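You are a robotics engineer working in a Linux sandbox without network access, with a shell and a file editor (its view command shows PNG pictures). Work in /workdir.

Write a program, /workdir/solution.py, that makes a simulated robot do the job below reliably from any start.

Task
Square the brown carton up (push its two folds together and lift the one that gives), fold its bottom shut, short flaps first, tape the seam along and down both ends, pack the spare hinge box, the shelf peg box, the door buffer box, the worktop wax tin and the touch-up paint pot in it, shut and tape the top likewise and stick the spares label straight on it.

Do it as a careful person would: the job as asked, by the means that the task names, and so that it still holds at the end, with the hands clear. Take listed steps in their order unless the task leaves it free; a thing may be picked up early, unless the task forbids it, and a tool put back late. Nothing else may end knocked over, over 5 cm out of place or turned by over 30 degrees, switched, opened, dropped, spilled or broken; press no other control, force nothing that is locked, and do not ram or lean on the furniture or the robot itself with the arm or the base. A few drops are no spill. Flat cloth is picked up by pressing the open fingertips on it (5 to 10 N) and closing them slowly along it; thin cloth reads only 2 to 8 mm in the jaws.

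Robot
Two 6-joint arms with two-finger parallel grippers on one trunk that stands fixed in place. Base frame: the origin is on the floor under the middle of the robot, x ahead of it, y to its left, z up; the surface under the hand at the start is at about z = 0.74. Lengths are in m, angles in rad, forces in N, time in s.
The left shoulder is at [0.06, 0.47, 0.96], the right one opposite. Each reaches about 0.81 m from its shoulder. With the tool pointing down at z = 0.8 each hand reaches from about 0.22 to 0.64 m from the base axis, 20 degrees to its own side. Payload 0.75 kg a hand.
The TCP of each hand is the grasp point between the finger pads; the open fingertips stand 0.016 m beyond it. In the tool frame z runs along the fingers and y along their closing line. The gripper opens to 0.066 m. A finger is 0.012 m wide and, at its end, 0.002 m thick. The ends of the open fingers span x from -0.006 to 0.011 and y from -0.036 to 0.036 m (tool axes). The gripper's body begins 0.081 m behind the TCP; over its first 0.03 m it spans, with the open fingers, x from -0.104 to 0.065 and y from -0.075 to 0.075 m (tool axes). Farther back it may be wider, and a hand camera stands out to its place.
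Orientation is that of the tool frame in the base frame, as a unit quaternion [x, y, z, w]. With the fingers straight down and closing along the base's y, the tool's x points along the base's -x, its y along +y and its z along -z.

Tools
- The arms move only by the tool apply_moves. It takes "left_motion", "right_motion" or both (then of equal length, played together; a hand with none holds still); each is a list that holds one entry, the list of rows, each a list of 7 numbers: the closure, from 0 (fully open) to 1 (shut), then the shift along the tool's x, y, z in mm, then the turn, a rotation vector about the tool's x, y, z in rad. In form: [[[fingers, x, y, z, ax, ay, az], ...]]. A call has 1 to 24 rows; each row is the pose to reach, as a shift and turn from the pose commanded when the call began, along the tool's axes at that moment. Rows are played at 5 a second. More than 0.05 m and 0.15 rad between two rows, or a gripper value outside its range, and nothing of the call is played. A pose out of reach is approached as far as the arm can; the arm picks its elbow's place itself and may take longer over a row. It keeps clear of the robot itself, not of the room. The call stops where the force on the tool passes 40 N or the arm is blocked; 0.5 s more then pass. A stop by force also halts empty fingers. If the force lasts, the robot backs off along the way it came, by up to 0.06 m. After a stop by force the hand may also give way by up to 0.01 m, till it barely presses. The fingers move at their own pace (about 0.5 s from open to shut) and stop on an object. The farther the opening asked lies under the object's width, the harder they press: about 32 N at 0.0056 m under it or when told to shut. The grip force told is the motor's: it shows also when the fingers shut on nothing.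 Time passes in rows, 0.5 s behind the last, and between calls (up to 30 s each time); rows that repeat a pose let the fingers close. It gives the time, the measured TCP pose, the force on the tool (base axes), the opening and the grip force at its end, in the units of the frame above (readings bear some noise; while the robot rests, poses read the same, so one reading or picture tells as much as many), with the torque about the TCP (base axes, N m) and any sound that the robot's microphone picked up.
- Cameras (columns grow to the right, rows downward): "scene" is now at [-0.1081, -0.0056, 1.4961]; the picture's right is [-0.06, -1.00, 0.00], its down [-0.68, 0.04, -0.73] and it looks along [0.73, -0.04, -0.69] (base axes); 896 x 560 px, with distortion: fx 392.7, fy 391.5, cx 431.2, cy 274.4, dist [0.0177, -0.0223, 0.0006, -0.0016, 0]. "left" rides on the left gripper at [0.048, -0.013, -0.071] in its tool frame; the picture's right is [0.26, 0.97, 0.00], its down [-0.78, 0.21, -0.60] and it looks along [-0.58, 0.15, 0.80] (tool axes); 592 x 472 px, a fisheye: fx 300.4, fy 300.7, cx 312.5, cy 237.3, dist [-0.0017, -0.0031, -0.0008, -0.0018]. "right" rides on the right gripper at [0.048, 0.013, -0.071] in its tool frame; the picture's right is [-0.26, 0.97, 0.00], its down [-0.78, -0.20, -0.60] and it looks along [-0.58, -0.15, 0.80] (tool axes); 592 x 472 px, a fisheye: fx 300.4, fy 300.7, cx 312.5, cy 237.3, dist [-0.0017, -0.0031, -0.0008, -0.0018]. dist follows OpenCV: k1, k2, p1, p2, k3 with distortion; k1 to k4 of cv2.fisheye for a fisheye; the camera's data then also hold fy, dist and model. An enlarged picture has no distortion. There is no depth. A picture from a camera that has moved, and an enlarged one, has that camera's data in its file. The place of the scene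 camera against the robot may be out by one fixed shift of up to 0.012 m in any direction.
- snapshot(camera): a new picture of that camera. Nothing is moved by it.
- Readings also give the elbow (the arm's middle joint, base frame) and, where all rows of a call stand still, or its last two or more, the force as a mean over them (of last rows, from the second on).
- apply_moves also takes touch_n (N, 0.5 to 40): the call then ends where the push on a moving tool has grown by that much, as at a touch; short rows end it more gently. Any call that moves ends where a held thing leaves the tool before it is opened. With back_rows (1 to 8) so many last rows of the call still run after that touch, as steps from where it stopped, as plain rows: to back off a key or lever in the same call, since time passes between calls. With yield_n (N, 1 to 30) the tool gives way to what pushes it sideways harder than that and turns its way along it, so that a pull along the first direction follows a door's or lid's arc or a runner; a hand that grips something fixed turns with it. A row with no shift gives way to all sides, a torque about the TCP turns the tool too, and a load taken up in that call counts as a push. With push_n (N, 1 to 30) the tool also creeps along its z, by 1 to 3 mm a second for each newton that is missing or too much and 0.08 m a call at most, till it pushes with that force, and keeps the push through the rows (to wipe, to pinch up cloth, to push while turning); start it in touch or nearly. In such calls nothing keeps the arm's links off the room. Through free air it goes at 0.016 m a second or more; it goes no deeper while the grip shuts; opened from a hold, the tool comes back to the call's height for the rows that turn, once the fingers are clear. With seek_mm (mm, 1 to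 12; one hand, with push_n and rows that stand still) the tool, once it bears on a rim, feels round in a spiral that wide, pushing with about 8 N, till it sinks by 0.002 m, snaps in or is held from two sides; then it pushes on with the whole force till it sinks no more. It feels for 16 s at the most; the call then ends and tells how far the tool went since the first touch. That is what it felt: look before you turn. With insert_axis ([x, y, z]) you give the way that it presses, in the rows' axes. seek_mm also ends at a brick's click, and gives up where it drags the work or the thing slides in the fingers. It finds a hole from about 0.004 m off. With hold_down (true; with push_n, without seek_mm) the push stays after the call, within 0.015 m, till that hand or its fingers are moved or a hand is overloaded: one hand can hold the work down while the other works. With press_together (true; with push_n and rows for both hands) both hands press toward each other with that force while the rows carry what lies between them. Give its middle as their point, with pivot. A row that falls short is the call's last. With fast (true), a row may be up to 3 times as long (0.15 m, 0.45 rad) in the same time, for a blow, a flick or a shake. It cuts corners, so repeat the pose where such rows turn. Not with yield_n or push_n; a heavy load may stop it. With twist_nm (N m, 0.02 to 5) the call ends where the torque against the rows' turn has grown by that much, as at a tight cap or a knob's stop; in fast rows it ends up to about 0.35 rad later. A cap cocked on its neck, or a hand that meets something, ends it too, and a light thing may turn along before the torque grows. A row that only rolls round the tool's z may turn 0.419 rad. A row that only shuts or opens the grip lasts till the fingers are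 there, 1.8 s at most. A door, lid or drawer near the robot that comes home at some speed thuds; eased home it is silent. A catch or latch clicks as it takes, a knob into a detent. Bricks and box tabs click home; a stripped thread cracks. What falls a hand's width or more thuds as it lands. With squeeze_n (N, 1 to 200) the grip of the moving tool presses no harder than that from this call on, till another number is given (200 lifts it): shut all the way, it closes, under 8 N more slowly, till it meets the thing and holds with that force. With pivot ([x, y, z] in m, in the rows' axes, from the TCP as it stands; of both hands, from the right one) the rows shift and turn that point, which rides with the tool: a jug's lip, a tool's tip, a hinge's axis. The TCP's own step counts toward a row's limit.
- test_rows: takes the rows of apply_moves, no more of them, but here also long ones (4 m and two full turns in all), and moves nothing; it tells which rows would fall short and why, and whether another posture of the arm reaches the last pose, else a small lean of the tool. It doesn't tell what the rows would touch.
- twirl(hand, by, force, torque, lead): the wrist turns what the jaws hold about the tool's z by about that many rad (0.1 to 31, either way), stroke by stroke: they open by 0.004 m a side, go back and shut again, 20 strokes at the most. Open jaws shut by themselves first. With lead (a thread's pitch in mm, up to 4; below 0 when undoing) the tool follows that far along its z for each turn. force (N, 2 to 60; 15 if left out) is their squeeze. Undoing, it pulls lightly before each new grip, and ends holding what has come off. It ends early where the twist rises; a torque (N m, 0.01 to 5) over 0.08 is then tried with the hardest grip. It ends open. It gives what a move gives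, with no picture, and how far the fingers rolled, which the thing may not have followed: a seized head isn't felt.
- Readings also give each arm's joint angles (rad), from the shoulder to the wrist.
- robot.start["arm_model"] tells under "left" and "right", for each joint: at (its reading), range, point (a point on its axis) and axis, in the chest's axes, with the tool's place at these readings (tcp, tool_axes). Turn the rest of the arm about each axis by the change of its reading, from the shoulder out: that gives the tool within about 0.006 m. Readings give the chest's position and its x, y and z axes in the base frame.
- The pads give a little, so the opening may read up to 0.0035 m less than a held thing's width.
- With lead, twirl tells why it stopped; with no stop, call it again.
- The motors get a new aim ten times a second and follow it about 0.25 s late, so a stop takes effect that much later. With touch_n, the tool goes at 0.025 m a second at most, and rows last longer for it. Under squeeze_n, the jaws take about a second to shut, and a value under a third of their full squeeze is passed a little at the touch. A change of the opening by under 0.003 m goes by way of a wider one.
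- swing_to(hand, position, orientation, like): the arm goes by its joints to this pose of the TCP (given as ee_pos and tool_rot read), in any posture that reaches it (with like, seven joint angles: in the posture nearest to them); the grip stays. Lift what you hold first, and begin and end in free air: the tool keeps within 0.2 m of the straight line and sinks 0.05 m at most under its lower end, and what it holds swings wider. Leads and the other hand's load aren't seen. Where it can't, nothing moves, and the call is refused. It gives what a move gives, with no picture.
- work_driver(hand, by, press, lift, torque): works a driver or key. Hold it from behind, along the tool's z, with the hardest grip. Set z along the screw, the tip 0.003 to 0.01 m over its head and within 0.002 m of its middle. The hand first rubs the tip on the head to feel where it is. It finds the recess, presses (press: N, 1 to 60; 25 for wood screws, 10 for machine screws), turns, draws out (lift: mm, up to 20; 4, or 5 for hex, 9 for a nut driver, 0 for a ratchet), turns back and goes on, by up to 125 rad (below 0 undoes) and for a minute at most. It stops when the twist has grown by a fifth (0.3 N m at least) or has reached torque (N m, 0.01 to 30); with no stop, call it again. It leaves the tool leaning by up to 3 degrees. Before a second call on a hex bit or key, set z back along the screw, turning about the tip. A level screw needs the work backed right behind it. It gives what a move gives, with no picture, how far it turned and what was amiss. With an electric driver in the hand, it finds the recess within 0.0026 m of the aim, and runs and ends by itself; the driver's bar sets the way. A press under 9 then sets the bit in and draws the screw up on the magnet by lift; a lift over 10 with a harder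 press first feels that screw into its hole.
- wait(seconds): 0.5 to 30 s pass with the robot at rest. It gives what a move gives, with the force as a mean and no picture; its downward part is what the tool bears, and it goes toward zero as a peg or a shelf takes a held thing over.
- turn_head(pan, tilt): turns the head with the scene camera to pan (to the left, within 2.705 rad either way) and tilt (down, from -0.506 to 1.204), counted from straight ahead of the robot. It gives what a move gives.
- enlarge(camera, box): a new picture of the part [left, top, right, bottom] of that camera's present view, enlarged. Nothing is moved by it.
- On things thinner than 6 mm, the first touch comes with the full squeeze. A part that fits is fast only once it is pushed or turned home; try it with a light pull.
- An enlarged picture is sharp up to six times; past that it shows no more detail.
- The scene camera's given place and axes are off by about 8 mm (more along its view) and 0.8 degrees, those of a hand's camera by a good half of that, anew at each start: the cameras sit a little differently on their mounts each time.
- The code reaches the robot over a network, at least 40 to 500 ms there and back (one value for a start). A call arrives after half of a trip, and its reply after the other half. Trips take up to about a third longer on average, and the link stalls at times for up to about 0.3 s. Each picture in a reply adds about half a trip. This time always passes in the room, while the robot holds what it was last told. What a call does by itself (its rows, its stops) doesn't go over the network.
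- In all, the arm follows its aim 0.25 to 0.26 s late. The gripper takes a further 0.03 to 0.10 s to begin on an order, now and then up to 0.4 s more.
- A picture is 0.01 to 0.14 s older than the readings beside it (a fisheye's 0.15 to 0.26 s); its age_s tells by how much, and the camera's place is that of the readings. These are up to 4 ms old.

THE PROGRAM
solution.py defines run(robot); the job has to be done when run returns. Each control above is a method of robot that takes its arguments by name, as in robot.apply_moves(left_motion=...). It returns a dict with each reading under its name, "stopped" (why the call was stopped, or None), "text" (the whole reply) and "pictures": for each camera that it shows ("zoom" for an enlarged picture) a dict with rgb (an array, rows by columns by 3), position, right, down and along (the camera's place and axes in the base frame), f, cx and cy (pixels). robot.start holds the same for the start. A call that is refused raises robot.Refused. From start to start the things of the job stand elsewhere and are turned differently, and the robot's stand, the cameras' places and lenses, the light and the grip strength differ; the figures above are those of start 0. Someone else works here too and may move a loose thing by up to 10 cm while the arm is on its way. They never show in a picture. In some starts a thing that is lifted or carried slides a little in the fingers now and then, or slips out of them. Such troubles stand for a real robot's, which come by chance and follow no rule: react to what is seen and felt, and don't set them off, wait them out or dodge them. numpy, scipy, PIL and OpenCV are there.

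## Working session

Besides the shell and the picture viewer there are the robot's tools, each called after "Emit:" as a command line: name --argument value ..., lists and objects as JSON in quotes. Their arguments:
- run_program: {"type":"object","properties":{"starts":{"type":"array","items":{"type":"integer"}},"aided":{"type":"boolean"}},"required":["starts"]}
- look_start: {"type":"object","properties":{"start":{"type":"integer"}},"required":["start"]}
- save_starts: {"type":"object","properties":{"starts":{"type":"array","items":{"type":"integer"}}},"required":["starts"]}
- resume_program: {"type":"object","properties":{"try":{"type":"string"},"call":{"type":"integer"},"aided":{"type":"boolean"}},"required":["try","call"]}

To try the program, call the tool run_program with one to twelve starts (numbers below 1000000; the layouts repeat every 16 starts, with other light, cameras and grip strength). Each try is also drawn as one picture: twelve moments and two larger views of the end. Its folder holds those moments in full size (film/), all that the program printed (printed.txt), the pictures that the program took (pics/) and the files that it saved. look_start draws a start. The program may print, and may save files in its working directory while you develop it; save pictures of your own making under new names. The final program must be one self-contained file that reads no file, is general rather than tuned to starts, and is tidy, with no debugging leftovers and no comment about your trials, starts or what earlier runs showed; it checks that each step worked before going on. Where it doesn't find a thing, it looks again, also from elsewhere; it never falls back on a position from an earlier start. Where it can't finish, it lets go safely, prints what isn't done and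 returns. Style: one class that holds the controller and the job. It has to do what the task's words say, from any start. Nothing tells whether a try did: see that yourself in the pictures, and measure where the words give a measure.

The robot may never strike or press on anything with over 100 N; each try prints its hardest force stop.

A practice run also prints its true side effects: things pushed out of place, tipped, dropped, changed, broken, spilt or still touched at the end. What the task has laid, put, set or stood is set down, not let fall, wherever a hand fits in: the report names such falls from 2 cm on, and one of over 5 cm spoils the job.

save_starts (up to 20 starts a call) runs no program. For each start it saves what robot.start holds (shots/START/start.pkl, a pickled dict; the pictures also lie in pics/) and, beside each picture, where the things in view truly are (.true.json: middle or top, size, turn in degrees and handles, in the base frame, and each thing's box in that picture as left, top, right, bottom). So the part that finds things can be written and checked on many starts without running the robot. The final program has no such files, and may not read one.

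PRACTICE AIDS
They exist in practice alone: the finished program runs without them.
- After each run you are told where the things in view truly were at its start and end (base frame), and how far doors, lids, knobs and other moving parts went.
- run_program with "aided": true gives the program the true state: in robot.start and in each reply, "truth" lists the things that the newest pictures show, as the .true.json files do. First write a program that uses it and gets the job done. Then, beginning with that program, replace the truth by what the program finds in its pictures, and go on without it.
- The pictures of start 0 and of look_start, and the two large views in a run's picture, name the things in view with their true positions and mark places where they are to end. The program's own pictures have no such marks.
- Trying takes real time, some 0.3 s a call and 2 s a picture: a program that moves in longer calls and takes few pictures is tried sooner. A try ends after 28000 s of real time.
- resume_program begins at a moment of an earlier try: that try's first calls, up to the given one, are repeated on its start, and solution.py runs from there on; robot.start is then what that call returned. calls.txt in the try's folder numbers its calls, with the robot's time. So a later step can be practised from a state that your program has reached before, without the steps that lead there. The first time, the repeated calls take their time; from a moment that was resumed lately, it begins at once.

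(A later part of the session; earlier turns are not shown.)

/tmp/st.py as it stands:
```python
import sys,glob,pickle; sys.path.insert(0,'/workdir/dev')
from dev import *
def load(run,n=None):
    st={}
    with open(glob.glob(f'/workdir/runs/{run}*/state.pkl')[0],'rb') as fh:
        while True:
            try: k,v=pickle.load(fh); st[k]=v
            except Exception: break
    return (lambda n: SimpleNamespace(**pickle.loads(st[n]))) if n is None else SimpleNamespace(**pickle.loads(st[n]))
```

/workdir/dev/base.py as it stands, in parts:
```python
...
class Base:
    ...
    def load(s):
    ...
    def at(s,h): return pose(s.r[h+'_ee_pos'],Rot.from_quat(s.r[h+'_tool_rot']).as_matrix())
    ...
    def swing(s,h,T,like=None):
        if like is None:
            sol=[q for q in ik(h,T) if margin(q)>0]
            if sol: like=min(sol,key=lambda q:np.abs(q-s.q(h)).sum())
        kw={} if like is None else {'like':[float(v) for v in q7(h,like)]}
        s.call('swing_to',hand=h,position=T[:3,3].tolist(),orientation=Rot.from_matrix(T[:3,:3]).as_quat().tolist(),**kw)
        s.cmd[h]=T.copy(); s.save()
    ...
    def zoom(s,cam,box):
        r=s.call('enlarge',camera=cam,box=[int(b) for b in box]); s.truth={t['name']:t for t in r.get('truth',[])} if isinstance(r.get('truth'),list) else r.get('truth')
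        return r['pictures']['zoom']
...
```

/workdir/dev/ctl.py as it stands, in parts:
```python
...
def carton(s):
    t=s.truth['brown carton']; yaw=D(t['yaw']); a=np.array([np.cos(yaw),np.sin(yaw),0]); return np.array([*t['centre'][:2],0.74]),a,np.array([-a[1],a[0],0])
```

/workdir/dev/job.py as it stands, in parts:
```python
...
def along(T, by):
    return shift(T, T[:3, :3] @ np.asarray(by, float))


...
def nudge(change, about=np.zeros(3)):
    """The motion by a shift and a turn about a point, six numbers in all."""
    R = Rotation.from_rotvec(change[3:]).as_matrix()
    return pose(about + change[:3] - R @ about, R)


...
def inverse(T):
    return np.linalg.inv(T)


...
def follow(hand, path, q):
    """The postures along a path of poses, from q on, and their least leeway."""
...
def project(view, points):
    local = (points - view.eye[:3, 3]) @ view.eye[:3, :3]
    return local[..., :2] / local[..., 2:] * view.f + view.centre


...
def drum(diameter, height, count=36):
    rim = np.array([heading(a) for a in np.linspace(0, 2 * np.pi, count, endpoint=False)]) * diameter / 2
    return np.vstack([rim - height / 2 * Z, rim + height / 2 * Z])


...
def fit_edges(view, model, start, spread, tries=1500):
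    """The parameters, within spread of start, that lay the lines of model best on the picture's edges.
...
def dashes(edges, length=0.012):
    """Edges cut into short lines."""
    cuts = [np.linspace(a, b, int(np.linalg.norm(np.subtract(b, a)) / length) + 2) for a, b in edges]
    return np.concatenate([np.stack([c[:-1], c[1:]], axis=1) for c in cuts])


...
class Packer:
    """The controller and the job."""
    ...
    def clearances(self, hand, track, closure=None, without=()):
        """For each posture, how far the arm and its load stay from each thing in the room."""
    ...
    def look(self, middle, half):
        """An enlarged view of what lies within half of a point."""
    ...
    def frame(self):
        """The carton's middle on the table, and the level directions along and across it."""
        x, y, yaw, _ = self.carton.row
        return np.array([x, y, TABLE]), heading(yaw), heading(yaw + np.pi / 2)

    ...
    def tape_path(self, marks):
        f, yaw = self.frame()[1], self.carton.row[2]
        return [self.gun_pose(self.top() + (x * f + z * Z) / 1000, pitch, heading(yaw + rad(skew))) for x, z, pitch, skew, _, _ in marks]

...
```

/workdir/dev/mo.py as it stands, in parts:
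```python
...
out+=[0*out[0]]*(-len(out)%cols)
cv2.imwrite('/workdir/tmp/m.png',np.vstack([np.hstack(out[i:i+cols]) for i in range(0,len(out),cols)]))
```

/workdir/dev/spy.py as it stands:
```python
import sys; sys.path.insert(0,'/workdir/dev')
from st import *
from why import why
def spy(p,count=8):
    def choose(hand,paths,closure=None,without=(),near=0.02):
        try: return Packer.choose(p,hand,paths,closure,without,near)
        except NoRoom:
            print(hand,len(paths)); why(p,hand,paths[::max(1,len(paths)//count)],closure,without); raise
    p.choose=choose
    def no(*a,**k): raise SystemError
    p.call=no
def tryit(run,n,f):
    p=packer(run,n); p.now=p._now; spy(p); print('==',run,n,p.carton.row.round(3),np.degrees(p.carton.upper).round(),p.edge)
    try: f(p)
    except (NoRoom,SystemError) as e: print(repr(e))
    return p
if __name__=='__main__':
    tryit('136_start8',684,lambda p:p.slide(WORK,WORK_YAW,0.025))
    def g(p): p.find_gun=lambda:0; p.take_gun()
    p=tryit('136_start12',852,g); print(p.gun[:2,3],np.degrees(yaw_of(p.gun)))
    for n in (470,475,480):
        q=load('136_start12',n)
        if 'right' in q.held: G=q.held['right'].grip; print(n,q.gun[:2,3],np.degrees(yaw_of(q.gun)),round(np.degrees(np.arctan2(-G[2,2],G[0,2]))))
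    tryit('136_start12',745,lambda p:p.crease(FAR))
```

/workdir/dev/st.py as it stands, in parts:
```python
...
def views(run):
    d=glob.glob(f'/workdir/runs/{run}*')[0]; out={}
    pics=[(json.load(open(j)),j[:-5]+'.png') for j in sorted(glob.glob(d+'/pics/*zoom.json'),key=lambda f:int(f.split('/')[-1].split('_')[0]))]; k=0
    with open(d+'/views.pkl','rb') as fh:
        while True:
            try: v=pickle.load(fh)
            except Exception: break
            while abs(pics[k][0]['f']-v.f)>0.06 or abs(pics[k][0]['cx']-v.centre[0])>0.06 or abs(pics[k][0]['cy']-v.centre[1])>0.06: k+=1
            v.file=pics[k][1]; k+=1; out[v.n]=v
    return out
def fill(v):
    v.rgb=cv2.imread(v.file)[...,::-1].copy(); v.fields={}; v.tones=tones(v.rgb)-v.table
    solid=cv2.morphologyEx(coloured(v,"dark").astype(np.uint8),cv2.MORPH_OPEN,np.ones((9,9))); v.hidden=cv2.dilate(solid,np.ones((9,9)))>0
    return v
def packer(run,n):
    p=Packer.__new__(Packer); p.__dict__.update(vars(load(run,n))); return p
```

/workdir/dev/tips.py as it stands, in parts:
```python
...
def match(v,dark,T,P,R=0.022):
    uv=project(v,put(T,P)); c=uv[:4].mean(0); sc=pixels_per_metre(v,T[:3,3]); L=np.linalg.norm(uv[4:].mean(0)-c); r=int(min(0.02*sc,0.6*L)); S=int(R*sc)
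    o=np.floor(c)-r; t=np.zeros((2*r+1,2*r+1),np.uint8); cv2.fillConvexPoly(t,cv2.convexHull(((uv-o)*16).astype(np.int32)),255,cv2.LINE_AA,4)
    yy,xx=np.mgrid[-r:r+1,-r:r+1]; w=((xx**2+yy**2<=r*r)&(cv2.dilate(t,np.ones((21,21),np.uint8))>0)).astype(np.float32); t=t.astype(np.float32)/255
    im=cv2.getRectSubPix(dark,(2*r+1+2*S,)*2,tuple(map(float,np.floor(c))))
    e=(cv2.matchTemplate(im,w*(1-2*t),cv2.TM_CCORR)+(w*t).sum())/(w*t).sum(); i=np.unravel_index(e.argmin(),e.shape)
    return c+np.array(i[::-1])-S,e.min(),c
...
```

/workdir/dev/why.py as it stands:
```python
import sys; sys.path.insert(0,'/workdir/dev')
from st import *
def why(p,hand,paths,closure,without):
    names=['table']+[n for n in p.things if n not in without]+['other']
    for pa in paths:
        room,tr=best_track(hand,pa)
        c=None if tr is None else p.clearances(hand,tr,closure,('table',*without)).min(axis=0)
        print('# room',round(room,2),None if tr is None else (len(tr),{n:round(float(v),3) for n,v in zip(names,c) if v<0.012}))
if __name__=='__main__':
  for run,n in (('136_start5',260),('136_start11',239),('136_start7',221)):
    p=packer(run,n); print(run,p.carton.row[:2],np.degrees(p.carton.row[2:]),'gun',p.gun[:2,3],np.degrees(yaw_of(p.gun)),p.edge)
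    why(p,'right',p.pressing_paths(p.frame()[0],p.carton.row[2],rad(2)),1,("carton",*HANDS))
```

```bash
cd /workdir && cat > /tmp/c.py <<'E'
import sys; sys.path.insert(0,'/workdir/dev')
from spy import *
out=[]
V=views('139_start18')
for n in (392,780,784):
    p=packer('139_start18',n); v=fill(V[min(k for k in V if k>=n)]); _,f,nn=p.frame()
    c=project(v,p.top()-0.13*f-0.0*Z).astype(int); out.append(cv2.resize(v.rgb[c[1]-90:c[1]+90,c[0]-90:c[0]+90],(400,400),interpolation=cv2.INTER_CUBIC))
k=[k for k in V if 720<k<742]; print(k)
for n in k[:3]:
    p=packer('139_start18',n); p.now=p._now; v=fill(V[n])
    if 'right' in p.held:
        c=project(v,put(p.at('right')@inverse(p.held['right'].grip),ROLLER-0.02*X)).astype(int); out.append(cv2.resize(v.rgb[max(c[1]-110,0):c[1]+110,max(c[0]-110,0):c[0]+110],(400,400),interpolation=cv2.INTER_CUBIC))
out+=[0*out[0]]*(-len(out)%3)
cv2.imwrite('/workdir/tmp/m.png',np.vstack([np.hstack(out[i:i+3]) for i in range(0,len(out),3)])[...,::-1])
E
OMP_NUM_THREADS=1 python3 /tmp/c.py
```

```text
[724, 729, 730, 732, 738, 740, 741]
```

View /workdir/tmp/m.png

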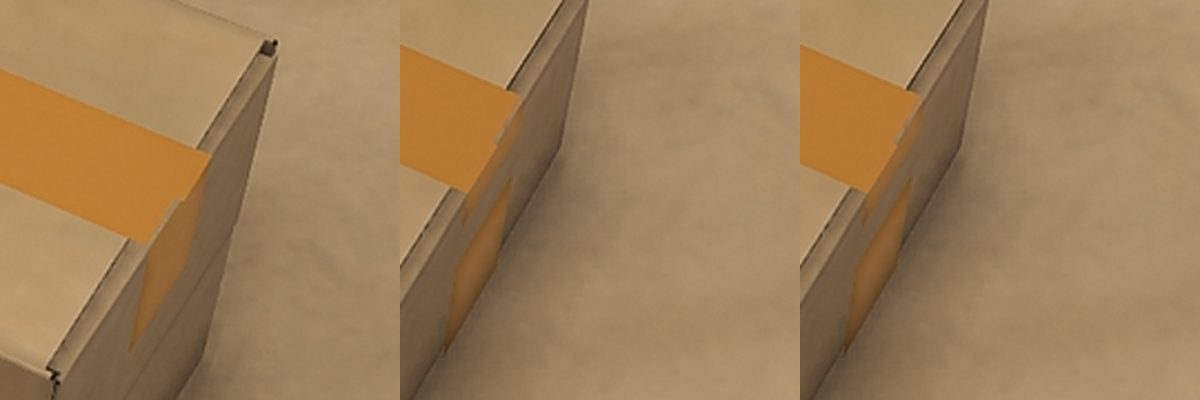

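```bash
cd /workdir && ls runs/139_start18/pics | grep -E '^(39[0-9]|78[0-5]|72[0-9]|73[0-9])_' | grep png | tr '\n' ' '; cat > /tmp/c.py <<'E'
import sys; sys.path.insert(0,'/workdir/dev')
from spy import *
from base import project as pr
out=[]; d='/workdir/runs/139_start18/pics/'
files=sorted(glob.glob(d+'*zoom.json'),key=lambda f:int(f.split('/')[-1].split('_')[0]))
calls=[l for l in open('/workdir/runs/139_start18/calls.txt')]
enl=[int(l.split()[0].rstrip(':.')) for l in calls if 'enlarge' in l]
print(len(files),len(enl))
for n in (392,780,784,729,730,732):
    k=min(range(len(enl)),key=lambda i:abs(enl[i]-n)); j=json.load(open(files[k])); im=cv2.imread(files[k][:-5]+'.png')
    p=packer('139_start18',n); p.now=p._now
    if 'right' not in p.held: continue
    P=put(p.at('right')@inverse(p.held['right'].grip),ROLLER-0.01*X); v=P-np.array(j['position']); c=(np.array([v@j['right'],v@j['down']])/(v@j['along'])*j['f']+[j['cx'],j['cy']]).astype(int); w=int(0.06*j['f']/(v@j['along']))
    out.append(cv2.resize(cv2.getRectSubPix(im,(2*w,2*w),(float(c[0]),float(c[1]))),(400,400),interpolation=cv2.INTER_CUBIC))
out+=[0*out[0]]*(-len(out)%3)
cv2.imwrite('/workdir/tmp/m.png',np.vstack([np.hstack(out[i:i+3]) for i in range(0,len(out),3)]))
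E
OMP_NUM_THREADS=1 python3 /tmp/c.py
```

```text
395_zoom.png 399_zoom.png 784_zoom.png 229 229
```

View /workdir/tmp/m.png

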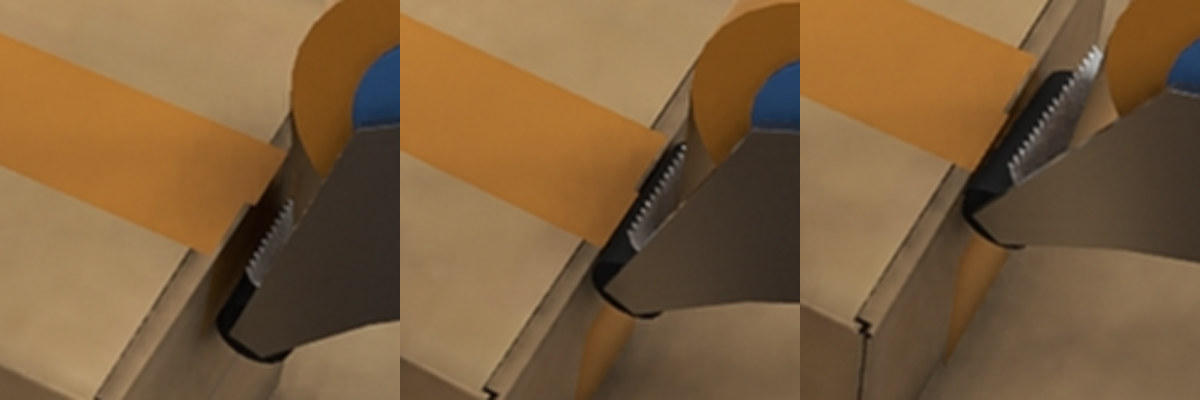

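```bash
cd /workdir && t(){ grep -E '^  T|^\[[0-9]+\] (Dr|On)' runs/139_start$1/log.txt | awk -v a=$2 -v b=$3 '{m=$1; gsub(/[^0-9]/,"",m); if(m+0>=a && m+0<=b) print}' | sed 's/w[-0-9,]* true/ /;s/est//' | cut -c3-105; }; echo 27; t 27 490 520; echo 31; t 31 455 480 | head -5;  echo 31U; t 31 1125 1150| head -5; echo 30; t 30 330 396 | sed -n '3,7p;17,23p'; echo 28; t 28 560 630 | sed -n '2,6p;17,22p'
```

```text
27
T502 162,25 [164,1,28]p58 [161,-6,23]p58w-4,1 g21.8 F0,-3 d0 L-1,23  
T504 162,-44 [164,1,-41]p66 [163,-5,-50]p66w-3,0 g21.8 F-6,-7 d0 L-1,22  
T506 123,-44 [119,-2,-51]p68 [142,-1,-55]p62w-8,-4 g22.4 F10,-1 d0 L-1,22  
T508 123,-31 [117,1,-40]p67 [138,0,-43]p61w-7,-4 g22.4 F7,-3 d0 L-1,22  
T510 162,-44 [161,-1,-41]p66 [168,11,-51]p65w-4,-5 g21.7 F-4,-6 d0 L-1,23  
T512 123,-44 [116,-1,-54]p69 [143,11,-59]p62w-7,-7 g22.8 F11,-3 d0 L-1,22  
T514 123,-31 [113,0,-41]p68 [137,13,-44]p61w-4,-7 g22.7 F7,-4 d1 L-1,22  
T516 162,-44 [163,-3,-41]p66 [168,17,-53]p65w-4,-7 g21.6 F-4,-6 d1 L-1,22  
T518 123,-44 [114,-1,-54]p70 [142,20,-61]p62w-6,-9 g22.8 F12,-2 d-1 L-1,24  
T520 123,-31 [111,1,-39]p68 [139,21,-44]p61w-4,-9 g22.6 F9,-2 d-1 L-1,21  
31
T464 162,25 [160,3,28]p58 [155,31,33]p58w-3,-9 g21.7 F3,-3 d0 L1,23  
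T466 162,-44 [162,0,-36]p66 [157,28,-32]p65w-4,-9 g21.7 F-3,-5 d0 L1,24  
T468 123,-44 [117,1,-47]p68 [136,35,-37]p61w-5,-12 g22.4 F9,-3 d0 L1,22  
T470 123,-31 [116,2,-33]p67 [136,37,-22]p59w-3,-12 g22.4 F8,-5 d0 L1,23  
T472 162,-44 [161,-1,-37]p66 [163,40,-32]p63w-4,-12 g21.6 F-5,-6 d0 L1,23  
31U
T1139 162,25 [164,-4,25]p58 [162,4,29]p58w-5,1 g21.9 F-0,-4 d0 L2,17  
T1141 162,-44 [167,-5,-41]p66 [164,3,-37]p66w-5,1 g21.9 F-4,-6 d0 L2,18  
T1143 123,-44 [117,-3,-54]p69 [141,26,-44]p62w-5,-6 g22.0 F8,-4 d0 L2,17  
T1145 123,-31 [117,1,-39]p67 [140,31,-29]p61w-2,-6 g22.0 F7,-4 d0 L2,17  
T1147 162,-44 [165,-4,-42]p66 [176,34,-36]p63w-3,-7 g21.7 F-4,-5 d0 L2,18  
30
T340 123,-44 [122,2,-50]p68 [135,-5,-42]p63w-7,1 g22.3 F12,-2 d0 L0,22  
T342 123,-31 [120,1,-37]p67 [135,-5,-28]p61w-6,1 g22.4 F10,-3 d0 L0,22  r
T344 123,-20 [120,1,-26]p65 [135,-4,-18]p60w-5,1 g22.4 F8,-3 d0 L0,22  r
T346 124,5 [117,1,-1]p62 [127,-2,6]p58w0,1 g22.0 F6,-2 d0 L1,22  
T348 124,20 [119,0,12]p57 [119,-3,15]p57w3,1 g21.9 F4,-2 d0 L0,21  
T369 -141,-12 [-142,1,-13]p29 [-146,-10,-13]p30w3,2 g21.5 F-0,-5 d0 L3,27  
T371 -116,-12 [-120,2,-18]p30 [-139,-13,-32]p36w1,1 g23.1 F-11,-2 d1 L3,26  
T373 -116,-30 [-117,3,-31]p29 [-140,-10,-49]p36w0,1 g23.4 F-10,1 d1 L5,27  
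T375 -116,-48 [-117,1,-49]p29 [-141,-12,-68]p37w-0,1 g23.5 F-8,-0 d1 L5,26  snapr
T377 -135,-46 [-131,-2,-44]p45 [-155,-14,-54]p51w2,2 g22.9 F-2,-5 d1 L4,26  
T379 -165,-30 [-165,0,-32]p52 [-189,-12,-39]p58w3,2 g22.9 F-1,-6 d1 L4,26  
T381 -185,65 [-185,-1,63]p54 [-211,-13,56]p61w4,2 g22.8 F-1,-6 d1 L4,25  snap
28
T574 162,-44 [163,-1,-41]p66 [155,-3,-38]p66w-7,0 g21.8 F-4,-7 d-1 L1,18  
T576 123,-44 [120,-4,-51]p69 [137,5,-43]p61w-9,-5 g22.7 F8,-2 d-1 L-0,18  r
T578 123,-31 [118,-2,-36]p67 [135,9,-28]p60w-8,-5 g22.8 F5,-5 d-1 L-0,17  r
T580 123,-20 [119,0,-21]p65 [136,14,-12]p58w-6,-6 g22.7 F6,-4 d-1 L-0,19  
T582 124,5 [117,2,3]p61 [127,20,12]p56w0,-6 g22.9 F2,-4 d-1 L-0,18  
T606 -141,-12 [-141,1,-12]p29 [-144,8,-17]p29w6,-1 g21.9 F-0,-4 d4 L-1,28  
T608 -116,-12 [-114,-1,-9]p28 [-137,8,-15]p29w5,-1 g22.3 F-6,-3 d22 L21,24  r
T610 -116,-30 [-114,-1,-26]p28 [-140,9,-35]p30w6,-1 g22.3 F-6,-0 d24 L23,27  
T612 -116,-48 [-114,1,-43]p28 [-143,5,-56]p31w4,-1 g22.4 F-5,-0 d24 L23,27  
T614 -135,-46 [-131,-2,-42]p44 [-164,2,-53]p47w4,-1 g22.4 F-0,-4 d24 L23,28  
T616 -165,-30 [-164,-1,-28]p52 [-199,1,-38]p55w5,-1 g22.4 F0,-5 d24 L23,28  
```

```bash
cd /workdir && python3 - <<'E'
import re,glob
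for d in sorted(glob.glob('runs/139_start*')):
    o=[]
    for l in open(d+'/log.txt'):
        m=re.match(r'\s+T(\d+) (162,25|35,4|-141,-12) est\[(.*?)\]p(\d+)w\S+ true\[(.*?)\]p(\d+)',l)
        if m:
            e,t=[list(map(int,m[k].split(','))) for k in (3,5)]
            o.append(('|' if m[2]=='162,25' else '')+','.join(str(b-a) for a,b in zip(e,t)))
    print(d[-2:],*o)
E
cat > /tmp/c.py <<'E'
import sys; sys.path.insert(0,'/workdir/dev')
from spy import *
out=[]
for run,n in (('139_start30',390),('139_start28',625),('139_start28',728),('139_start28',830)):
    V=views(run); k=max(k for k in V if k<=n+6); v=fill(V[k]); p=packer(run,k); c=project(v,p.top()).astype(float)
    out.append(cv2.resize(cv2.getRectSubPix(v.rgb,(480,400),tuple(c)),(360,300),interpolation=cv2.INTER_AREA)[...,::-1])
for k in (17,18,19,24):
    d=f'/workdir/runs/139_start{k}/'; files=sorted(glob.glob(d+'pics/*.png'),key=lambda f:int(f.split('/')[-1].split('_')[0]))
    z=[files[i+1] for i,f in enumerate(files[3:-1],3) if f.endswith(('left.png','right.png')) and files[i+1].endswith('zoom.png')]
    out.append(cv2.resize(cv2.imread(z[0]),(360,300),interpolation=cv2.INTER_AREA))
cv2.imwrite('/workdir/tmp/m.png',np.vstack([np.hstack(out[i:i+4]) for i in range(0,len(out),4)]))
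E
OMP_NUM_THREADS=1 python3 /tmp/c.py
```

```text
17 |-6,-1,0 9,3,4 -4,-4,-4 |-1,-1,-1 9,7,2 3,6,-2
18 |-3,-3,0 3,-3,2 0,-5,-2 |-2,-1,0 5,-1,0 2,1,1
19 |-2,-3,-1 11,-3,3 1,-9,0 |-5,3,0 9,4,5 1,-2,6
20
23 |-6,-3,1 6,4,2 -8,0,-11
24 |-4,-2,-2 4,-5,1 -5,-9,-2 |-1,-1,-3 3,-1,-2 0,3,-3
27 |-3,-7,-5 |8,25,-12 |-3,-4,-7 |5,16,-11 |-3,-9,-3 5,-8,0 -1,-2,-2 |1,-3,-2 8,-2,0 4,4,2
28 |-9,-1,1 7,18,6 -3,7,-5 |-8,0,1 9,14,4 0,-12,-5 |-12,3,2 6,7,6 -9,-6,-9 |-9,0,2 21,27,7
30 |-2,-5,4 5,-4,5 -4,-11,0 |-7,-1,1 2,-1,3 -6,-8,-1 |-2,3,3 1,3,3 -3,-4,0
31 |-5,28,5 |5,49,3 |-10,6,6 1,5,6 -8,-3,-5 |-4,14,-1 4,14,1 -2,5,-6 |-2,8,4 |14,50,5 |-3,9,5 4,5,5 -2,-12,-5
```

View /workdir/tmp/m.png

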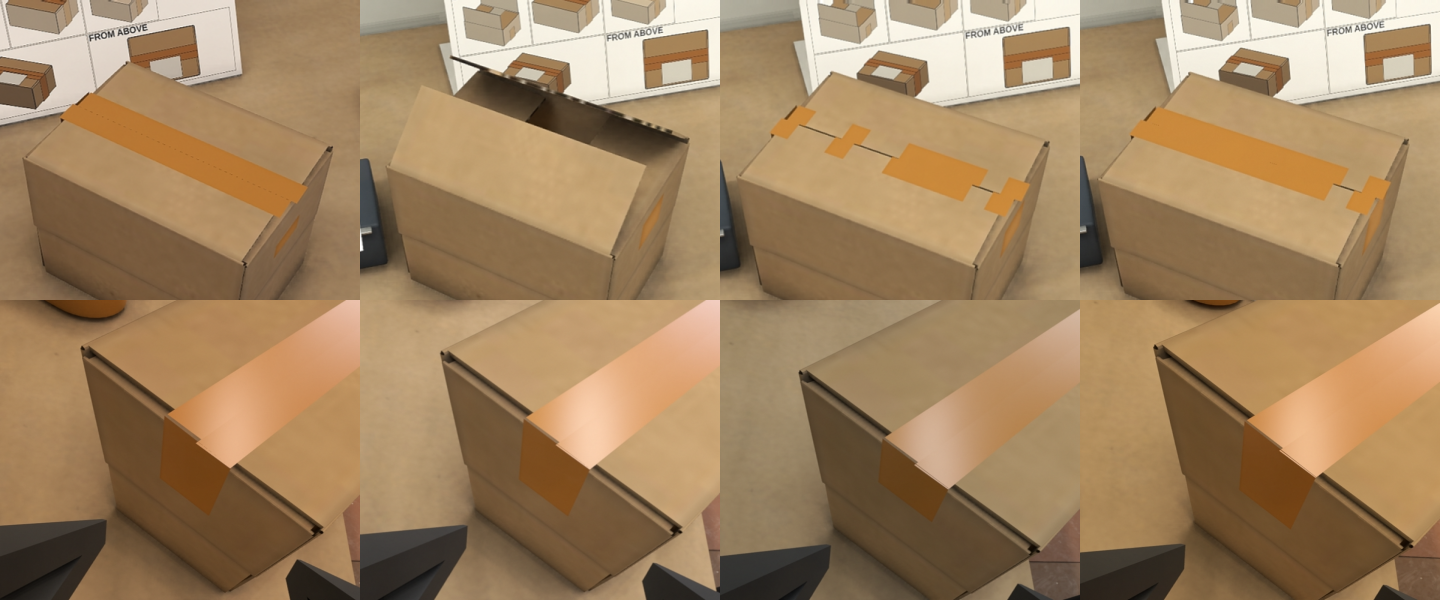

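```bash
cd /workdir && t(){ grep -E '^  T' runs/139_start$1/log.txt | awk -v a=$2 -v b=$3 '{m=$1; gsub(/[^0-9]/,"",m); if(m+0>=a && m+0<=b) print}' | sed 's/est\[[^t]*true/ /' | cut -c3-90; }; t 28 586 603; echo; t 28 690 706;  cat > /tmp/d.py <<'E'
import sys; sys.path.insert(0,'/workdir/dev')
from spy import *
for run in (17,18,19,24,27,28,30,31):
    log=open(f'runs/139_start{run}/log.txt').read(); S=load(f'139_start{run}')
    for n in [int(x) for x in re.findall(r'T(\d+) -110,3',log)][-2:]:
        p=Packer.__new__(Packer); p.__dict__.update(vars(S(n))); G=p.held['right'].grip; o=[]
        for pt in (29,25,22,19):
            path=[p.aim['right']]+p.tape_path([(-141,2,30,0,0,0),(-141,-24,pt,0,0,0),(-112,-24,pt,0,0,0),(-112,-40,pt,0,0,0),(-112,18,pt,0,0,0),(-150,18,pt+5,0,0,0)])
            r,tr=follow('right',path,p.q['right']); c=p.clearances('right',tr,None,('carton',*FLAPS,'left')).min(); o.append(f'{r:.2f}/{c*1000:.0f}')
        k=np.minimum(tr-Q_MIN,Q_MAX-tr).min(axis=0).argmin()
        print(run,n,'I' if p.carton.height>0.85 else 'U',round(np.degrees(np.arctan2(-G[2,2],G[0,2]))),o,'j',k,round(abs(tr[:,4]).min(),2))
E
OMP_NUM_THREADS=1 python3 /tmp/d.py
```

```text
T586 114,20  [111,16,16]p56w6,-4 g21.9 F4,-3 d-1 L-1,17  
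T588 108,6  [106,18,11]p55w6,-4 g21.9 F3,2 d-1 L1,17  
T590 80,4  [85,20,12]p56w6,-4 g22.2 F4,4 d-1 L1,18  
T592 35,4  [44,21,12]p57w5,-5 g22.2 F4,6 d-1 L-3,17  
T596 aside  [52,2,11]p54w7,2 g23.4 F1,2 d3 L-1,27  
T598 -40,3  [-23,6,10]p47w6,1 g23.3 F3,1 d3 L-1,28  snap
T600 -110,3  [-98,10,11]p38w5,-1 g23.4 F1,-1 d4 L-1,28  
T602 -128,4  [-124,10,7]p32w6,-1 g22.4 F-1,0 d4 L-1,28  

T691 108,6  [107,17,11]p54w6,-3 g21.7 F3,3 d-1 L0,26  r
T693 80,4  [85,19,11]p56w6,-3 g21.9 F3,4 d-1 L0,25  
T695 35,4  [45,18,11]p57w7,-3 g22.0 F6,6 d-1 L0,25  
T699 aside  [53,-15,11]p54w5,3 g23.2 F1,1 d-1 L5,27  rrsnapr
T701 -40,3  [-25,-8,11]p47w4,2 g23.1 F3,2 d-1 L5,28  snapr
T703 -110,3  [-99,-8,10]p39w3,1 g23.0 F1,-0 d-1 L5,28  rr
T705 -128,4  [-121,-5,10]p30w3,0 g22.6 F3,-1 d-1 L5,27  
17 440 I 28 ['0.22/119', '0.16/119', '0.12/118', '0.09/114'] j 4 1.58
17 826 U 29 ['0.27/51', '0.23/51', '0.21/49', '0.20/33'] j 2 1.39
18 384 I 26 ['0.28/122', '0.21/122', '0.17/121', '0.14/116'] j 4 1.52
18 772 U 29 ['0.23/51', '0.19/51', '0.16/48', '0.15/32'] j 2 1.34
19 410 I 28 ['0.26/117', '0.19/117', '0.14/116', '0.10/112'] j 4 1.52
19 799 U 27 ['0.19/51', '0.14/51', '0.12/45', '0.12/29'] j 2 1.32
24 437 I 31 ['0.23/122', '0.17/122', '0.14/121', '0.11/113'] j 4 1.59
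24 922 U 31 ['0.29/51', '0.25/51', '0.23/49', '0.22/33'] j 2 1.4
27 705 I 30 ['0.24/112', '0.16/112', '0.11/112', '0.06/109'] j 4 1.52
27 1187 U 31 ['0.29/51', '0.25/51', '0.23/47', '0.23/31'] j 2 1.43
28 703 I 49 ['0.17/125', '0.15/125', '0.15/118', '0.14/104'] j 4 1.78
28 806 I 35 ['0.13/123', '0.09/123', '0.07/122', '0.06/113'] j 4 1.75
30 469 I 28 ['0.25/117', '0.17/117', '0.12/117', '0.08/113'] j 4 1.52
30 900 U 29 ['0.23/51', '0.18/51', '0.16/50', '0.15/34'] j 2 1.32
31 690 I 38 ['0.26/121', '0.23/121', '0.20/120', '0.19/115'] j 4 1.67
31 1244 U 28 ['0.23/51', '0.18/51', '0.15/51', '0.13/36'] j 2 1.29
```

```bash
cd /workdir && sed -n '/def look/,/^    def park/p' src/40_eyes.py; sed -n '/^def edge_field/,/^def fit_outline/p' src/20_vision.py | head -90; grep -n '^def ' src/20_vision.py | cut -d'(' -f1 | sed 's/def //' | tr '\n' ' '
```

```text
    def look(self, middle, half):
        """An enlarged view of what lies within half of a point."""
        correction = nudge(self.camera_error, WORK)
        whole = SimpleNamespace(**{**vars(self.scene), "eye": correction @ self.scene.eye})
        middle = np.asarray(middle, float)
        size = np.minimum(half * pixels_per_metre(whole, middle) * np.array([1, 0.8]), np.divide(whole.size, 2))
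        centre = np.clip(project(whole, middle), size, whole.size - size)
        box = np.r_[centre - size, centre + size].round().astype(int).tolist()
        picture = self.call("enlarge", camera="scene", box=box)["pictures"]["zoom"]
        view = view_of(picture)
        view.eye, view.rgb, view.fields = correction @ view.eye, picture["rgb"], {}
        view.tones = tones(view.rgb) - self.table_tones
        solid = cv2.morphologyEx(coloured(view, "dark").astype(np.uint8), cv2.MORPH_OPEN, np.ones((9, 9)))
        view.hidden = cv2.dilate(solid, np.ones((9, 9))) > 0
        return view

    def park(self, *hands):
def edge_field(view, blur):
    """Nearness to an edge, faint or strong, as harmonics of the edge's direction."""
    if not view.fields:
        light = np.log(cv2.GaussianBlur(view.rgb.astype(np.float32), (0, 0), 1.1) + 10)
        slope = cv2.Sobel(light, -1, 1, 0) + 1j * cv2.Sobel(light, -1, 0, 1)
        twice = (slope ** 2).sum(axis=-1).astype(np.complex64)
        power = np.abs(twice) + 1e-9
        twice /= power
        weight = power / (cv2.dilate(power, np.ones((5, 5))) + 12 * np.median(power)) * ~view.hidden
        view.fields[0] = np.dstack([twice.real, twice.imag, (twice ** 2).real, (twice ** 2).imag]) * weight[..., None]
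    if blur not in view.fields:
        view.fields[blur] = cv2.GaussianBlur(view.fields[0], (0, 0), blur)
    return view.fields[blur]


def edge_support(view, lines, blur=1.0):
    """For short lines in the room (..., 2, 3), how well each lies on an edge of the picture: about 0 to 1."""
    ends = project(view, lines)
    across = (ends[..., 1, :] - ends[..., 0, :]) @ [1j, -1]
    twice = (across / (np.abs(across) + 1e-9)) ** 2
    field = sample(edge_field(view, blur), ends.mean(axis=-2))
    return (field[..., 0] * twice.real + field[..., 1] * twice.imag
            + field[..., 2] * (twice ** 2).real + field[..., 3] * (twice ** 2).imag) * 0.6


def fit_edges(view, model, start, spread, tries=1500):
    """The parameters, within spread of start, that lay the lines of model best on the picture's edges.

    model turns rows of parameters into lines; many guesses are bred against ever sharper edges.
    """
    rng, start, spread = np.random.default_rng(1), np.asarray(start, float), np.asarray(spread, float)
    ends = project(view, model(np.vstack([start, start + 0.01 * np.diag(spread)])))
    across = (ends[0, :, 1] - ends[0, :, 0]) @ [[0, 1], [-1, 0]]
    moves = ((ends[1:] - ends[0]).mean(axis=2) * across).sum(axis=-1) / (np.linalg.norm(across, axis=-1) + 1e-9) * 100
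    stiffness = moves @ moves.T / moves.shape[1]
    guesses = np.vstack([np.zeros_like(start), rng.uniform(-1, 1, (tries, len(start)))])
    widest = np.sqrt(np.linalg.eigvalsh(stiffness).max())
    for blur in (b for b in (11, 8, 8, 5.6, 5.6, 4, 4, 2.8, 2.8, 2, 2, 1.4, 1.4, 1, 1, 1, 1) if b < max(widest / 4, 3)):
        scores = np.concatenate([edge_support(view, model(start + spread * part), blur).mean(axis=1)
                                 for part in np.array_split(guesses, len(guesses) // 500 + 1)])
        best = guesses[np.argsort(-scores)[:max(8, len(guesses) // 30)]]
        shape = np.linalg.cholesky(np.linalg.inv(stiffness / blur ** 2 + 9 * np.eye(len(start))))
        strides = rng.normal(size=(len(best), 20, len(start))) * rng.uniform(0.1, 1, (len(best), 20, 1))
        guesses = np.vstack([best, np.clip(best[:, None] + strides @ shape.T, -1, 1).reshape(-1, len(start))])
    return start + spread * best[0], scores.max()


def dashes(edges, length=0.012):
    """Edges cut into short lines."""
    cuts = [np.linspace(a, b, int(np.linalg.norm(np.subtract(b, a)) / length) + 2) for a, b in edges]
    return np.concatenate([np.stack([c[:-1], c[1:]], axis=1) for c in cuts])


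def rims(faces):
    return dashes([edge for face in faces for edge in zip(face, np.roll(face, 1, axis=0))])


def unhidden(view, points, faces):
    """Which points the camera sees past some parallelograms."""
    eye = view.eye[:3, 3]
    frames = np.stack([faces[:, 1] - faces[:, 0], faces[:, 3] - faces[:, 0], faces[:, 0] - eye], axis=-1)
    u, v, depth = np.einsum("fij,pj->ifp", np.linalg.pinv(frames), points - eye)
    return ~((depth > 1.002) & (u > 0) & (u < depth) & (v > 0) & (v < depth)).any(axis=0)


def finger_marks(view, T, gap):
    """The fingertips that show as dark wedges near where they should: their places on the tool and in the picture."""
    dark = (np.clip((-view.tones[..., 2] - 0.35) / 0.4, 0, 1) * (np.abs(view.tones[..., 0] + 0.12) < 0.33))
    scale = pixels_per_metre(view, T[:3, 3])
    reach, slack, fingers = int(0.035 * scale), int(0.005 * scale), []
    for side in (1, -1):
        shape = (FINGER + gap / 2 * Y) * [1, side, 1]
        corners = project(view, put(T, shape))
        end = corners[:4].mean(axis=0)
        r = int(min(0.02 * scale, 0.8 * np.linalg.norm(corners[4:].mean(axis=0) - end)))
        wedge, disc = np.zeros((2, 2 * r + 1, 2 * r + 1), np.uint8)
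        cv2.fillConvexPoly(wedge, cv2.convexHull(((corners - end + r) * 16).astype(np.int32)), 1, shift=4)
        weight = (cv2.circle(disc, (r, r), r, 1, -1) * cv2.dilate(wedge, np.ones((21, 21)))).astype(np.float32)
        patch = cv2.getRectSubPix(dark.astype(np.float32), (2 * (r + reach) + 1,) * 2, end.tolist())
        misfit = 1 + cv2.matchTemplate(patch, weight * (1 - 2 * wedge.astype(np.float32)), cv2.TM_CCORR) / (weight * wedge).sum()
        fingers.append((shape[:4].mean(axis=0), end, misfit))
    both = sum(np.minimum(ndimage.minimum_filter(misfit, slack), 0.35) + 0.01 * misfit for _, _, misfit in fingers)
    near = np.zeros(both.shape, bool)
    near[np.unravel_index(both.argmin(), both.shape)] = True
    near = ndimage.maximum_filter(near, 2 * slack)
    return [(point, end + ndimage.minimum_position(misfit, near)[::-1] - reach)
            for point, end, misfit in fingers if misfit[near].min() < 0.2]


def fit_errors(sightings, touches):
5:view_of 11:project 16:sight 23:pixels_per_metre 27:sample 35:tones 41:coloured 46:blobs 55:with_print 64:extent 69:block 73:drum 78:fit_outline 95:outline 102:still_there 110:edge_field 125:edge_support 135:fit_edges 157:dashes 163:rims 167:unhidden 175:finger_marks 199:fit_errors 220:carton_faces 243:carton_points 254:carton_lines 260:fit_carton 269:flap_lines 276:fit_short_flap 288:fit_long_flap 303:edge_fit 
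```

```bash
cd /workdir && cat > /tmp/g.py <<'E'
import sys; sys.path.insert(0,'/workdir/dev')
from spy import *
arcs = [drum(diameter, 0)[2:17] + ROLL - 0.025 * Z for diameter in (0.106, 0.072)]
LINES = dashes([edge for line in (GUN_PLATE, *arcs) for edge in zip(line, line[1:])]) - GUN_GRIP
def getview(p,d,n,cache={}):
    if d not in cache:
        cache[d]=(sorted(glob.glob(d+'pics/*zoom.json'),key=lambda f:int(f.split('/')[-1].split('_')[0])),[int(l.split()[0].rstrip(':.')) for l in open(d+'calls.txt') if 'enlarge' in l])
    files,enl=cache[d]; k=min(range(len(enl)),key=lambda i:abs(enl[i]-n)); j=json.load(open(files[k])); j['rgb']=cv2.imread(files[k][:-5]+'.png')[...,::-1].copy()
    p.call=lambda *a,**k:{'pictures':{'zoom':{a:np.array(b) if isinstance(b,list) else b for a,b in j.items()}}}
    return p.look(WORK,0.2)
if __name__=='__main__':
  out=[]
  for run in (17,19,27,28,31):
    d=f'/workdir/runs/139_start{run}/'; S=load(f'139_start{run}'); o=[]
    for l in open(d+'log.txt'):
        m=re.match(r'\s+T(\d+) (162,25|123,-31|35,4) est\[(.*?)\]p(\d+)w\S+ true\[(.*?)\]p(\d+)',l)
        if not m: continue
        n=int(m[1]); p=Packer.__new__(Packer); p.__dict__.update(vars(S(n))); p.now=p._now; v=getview(p,d,n); v.hidden[:]=False
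        seat=p.at('right')@along(inverse(p.held['right'].grip),GUN_GRIP); _,f,nn=p.frame()
        full=lambda r:np.array([r[0],r[3],0,r[4],r[1],r[2]])
        x,fit=fit_edges(v,lambda rows:np.array([put(seat@nudge(full(r)),LINES) for r in rows]),np.zeros(5),[0.004,0.25,0.15,0.002,0.1],600)
        e,t=[np.array(list(map(int,m[k].split(',')))) for k in (3,5)]; got=np.array([f,nn,Z])@(put(seat@nudge(full(x)),ROLLER-GUN_GRIP)-put(seat,ROLLER-GUN_GRIP))*1000
        o.append(f"{'|'*(m[2]=='162,25')}{(t-e)[1]}>{got[1]:.0f}({fit*10:.0f})")
    print(run,*o)
E
OMP_NUM_THREADS=1 python3 /tmp/g.py
```

```text
17 |-1>3(5) -4>-1(5) 3>8(5) |-1>-1(5) -3>-2(6) 7>10(5)
19 |-3>2(5) -6>-5(5) -3>5(5) |3>-1(5) 0>-0(6) 4>-1(5)
27 |-7>1(5) -1>13(6) 13>25(6) 20>38(5) |25>46(5) |-4>-0(6) -7>1(6) -7>3(6) 7>21(6) |16>33(6) |-9>1(5) -9>1(6) -8>1(5) |-3>0(6) -4>-1(6) -2>1(5)
28 |-1>-1(6) 11>17(6) 18>23(6) |0>-2(5) 11>12(6) 14>23(6) |3>3(6) 17>15(6) 7>11(5) |0>-1(6) 6>11(6) 27>33(6) 27>40(5)
31 |28>29(5) 35>41(4) 42>48(5) 46>54(5) |49>59(5) |6>3(5) 0>-2(6) 5>3(5) |14>17(4) 13>15(3) 14>20(5) |8>0(6) 30>25(6) 41>38(6) 47>45(6) |50>50(6) |9>-0(6) 6>0(5) 5>3(5)
```

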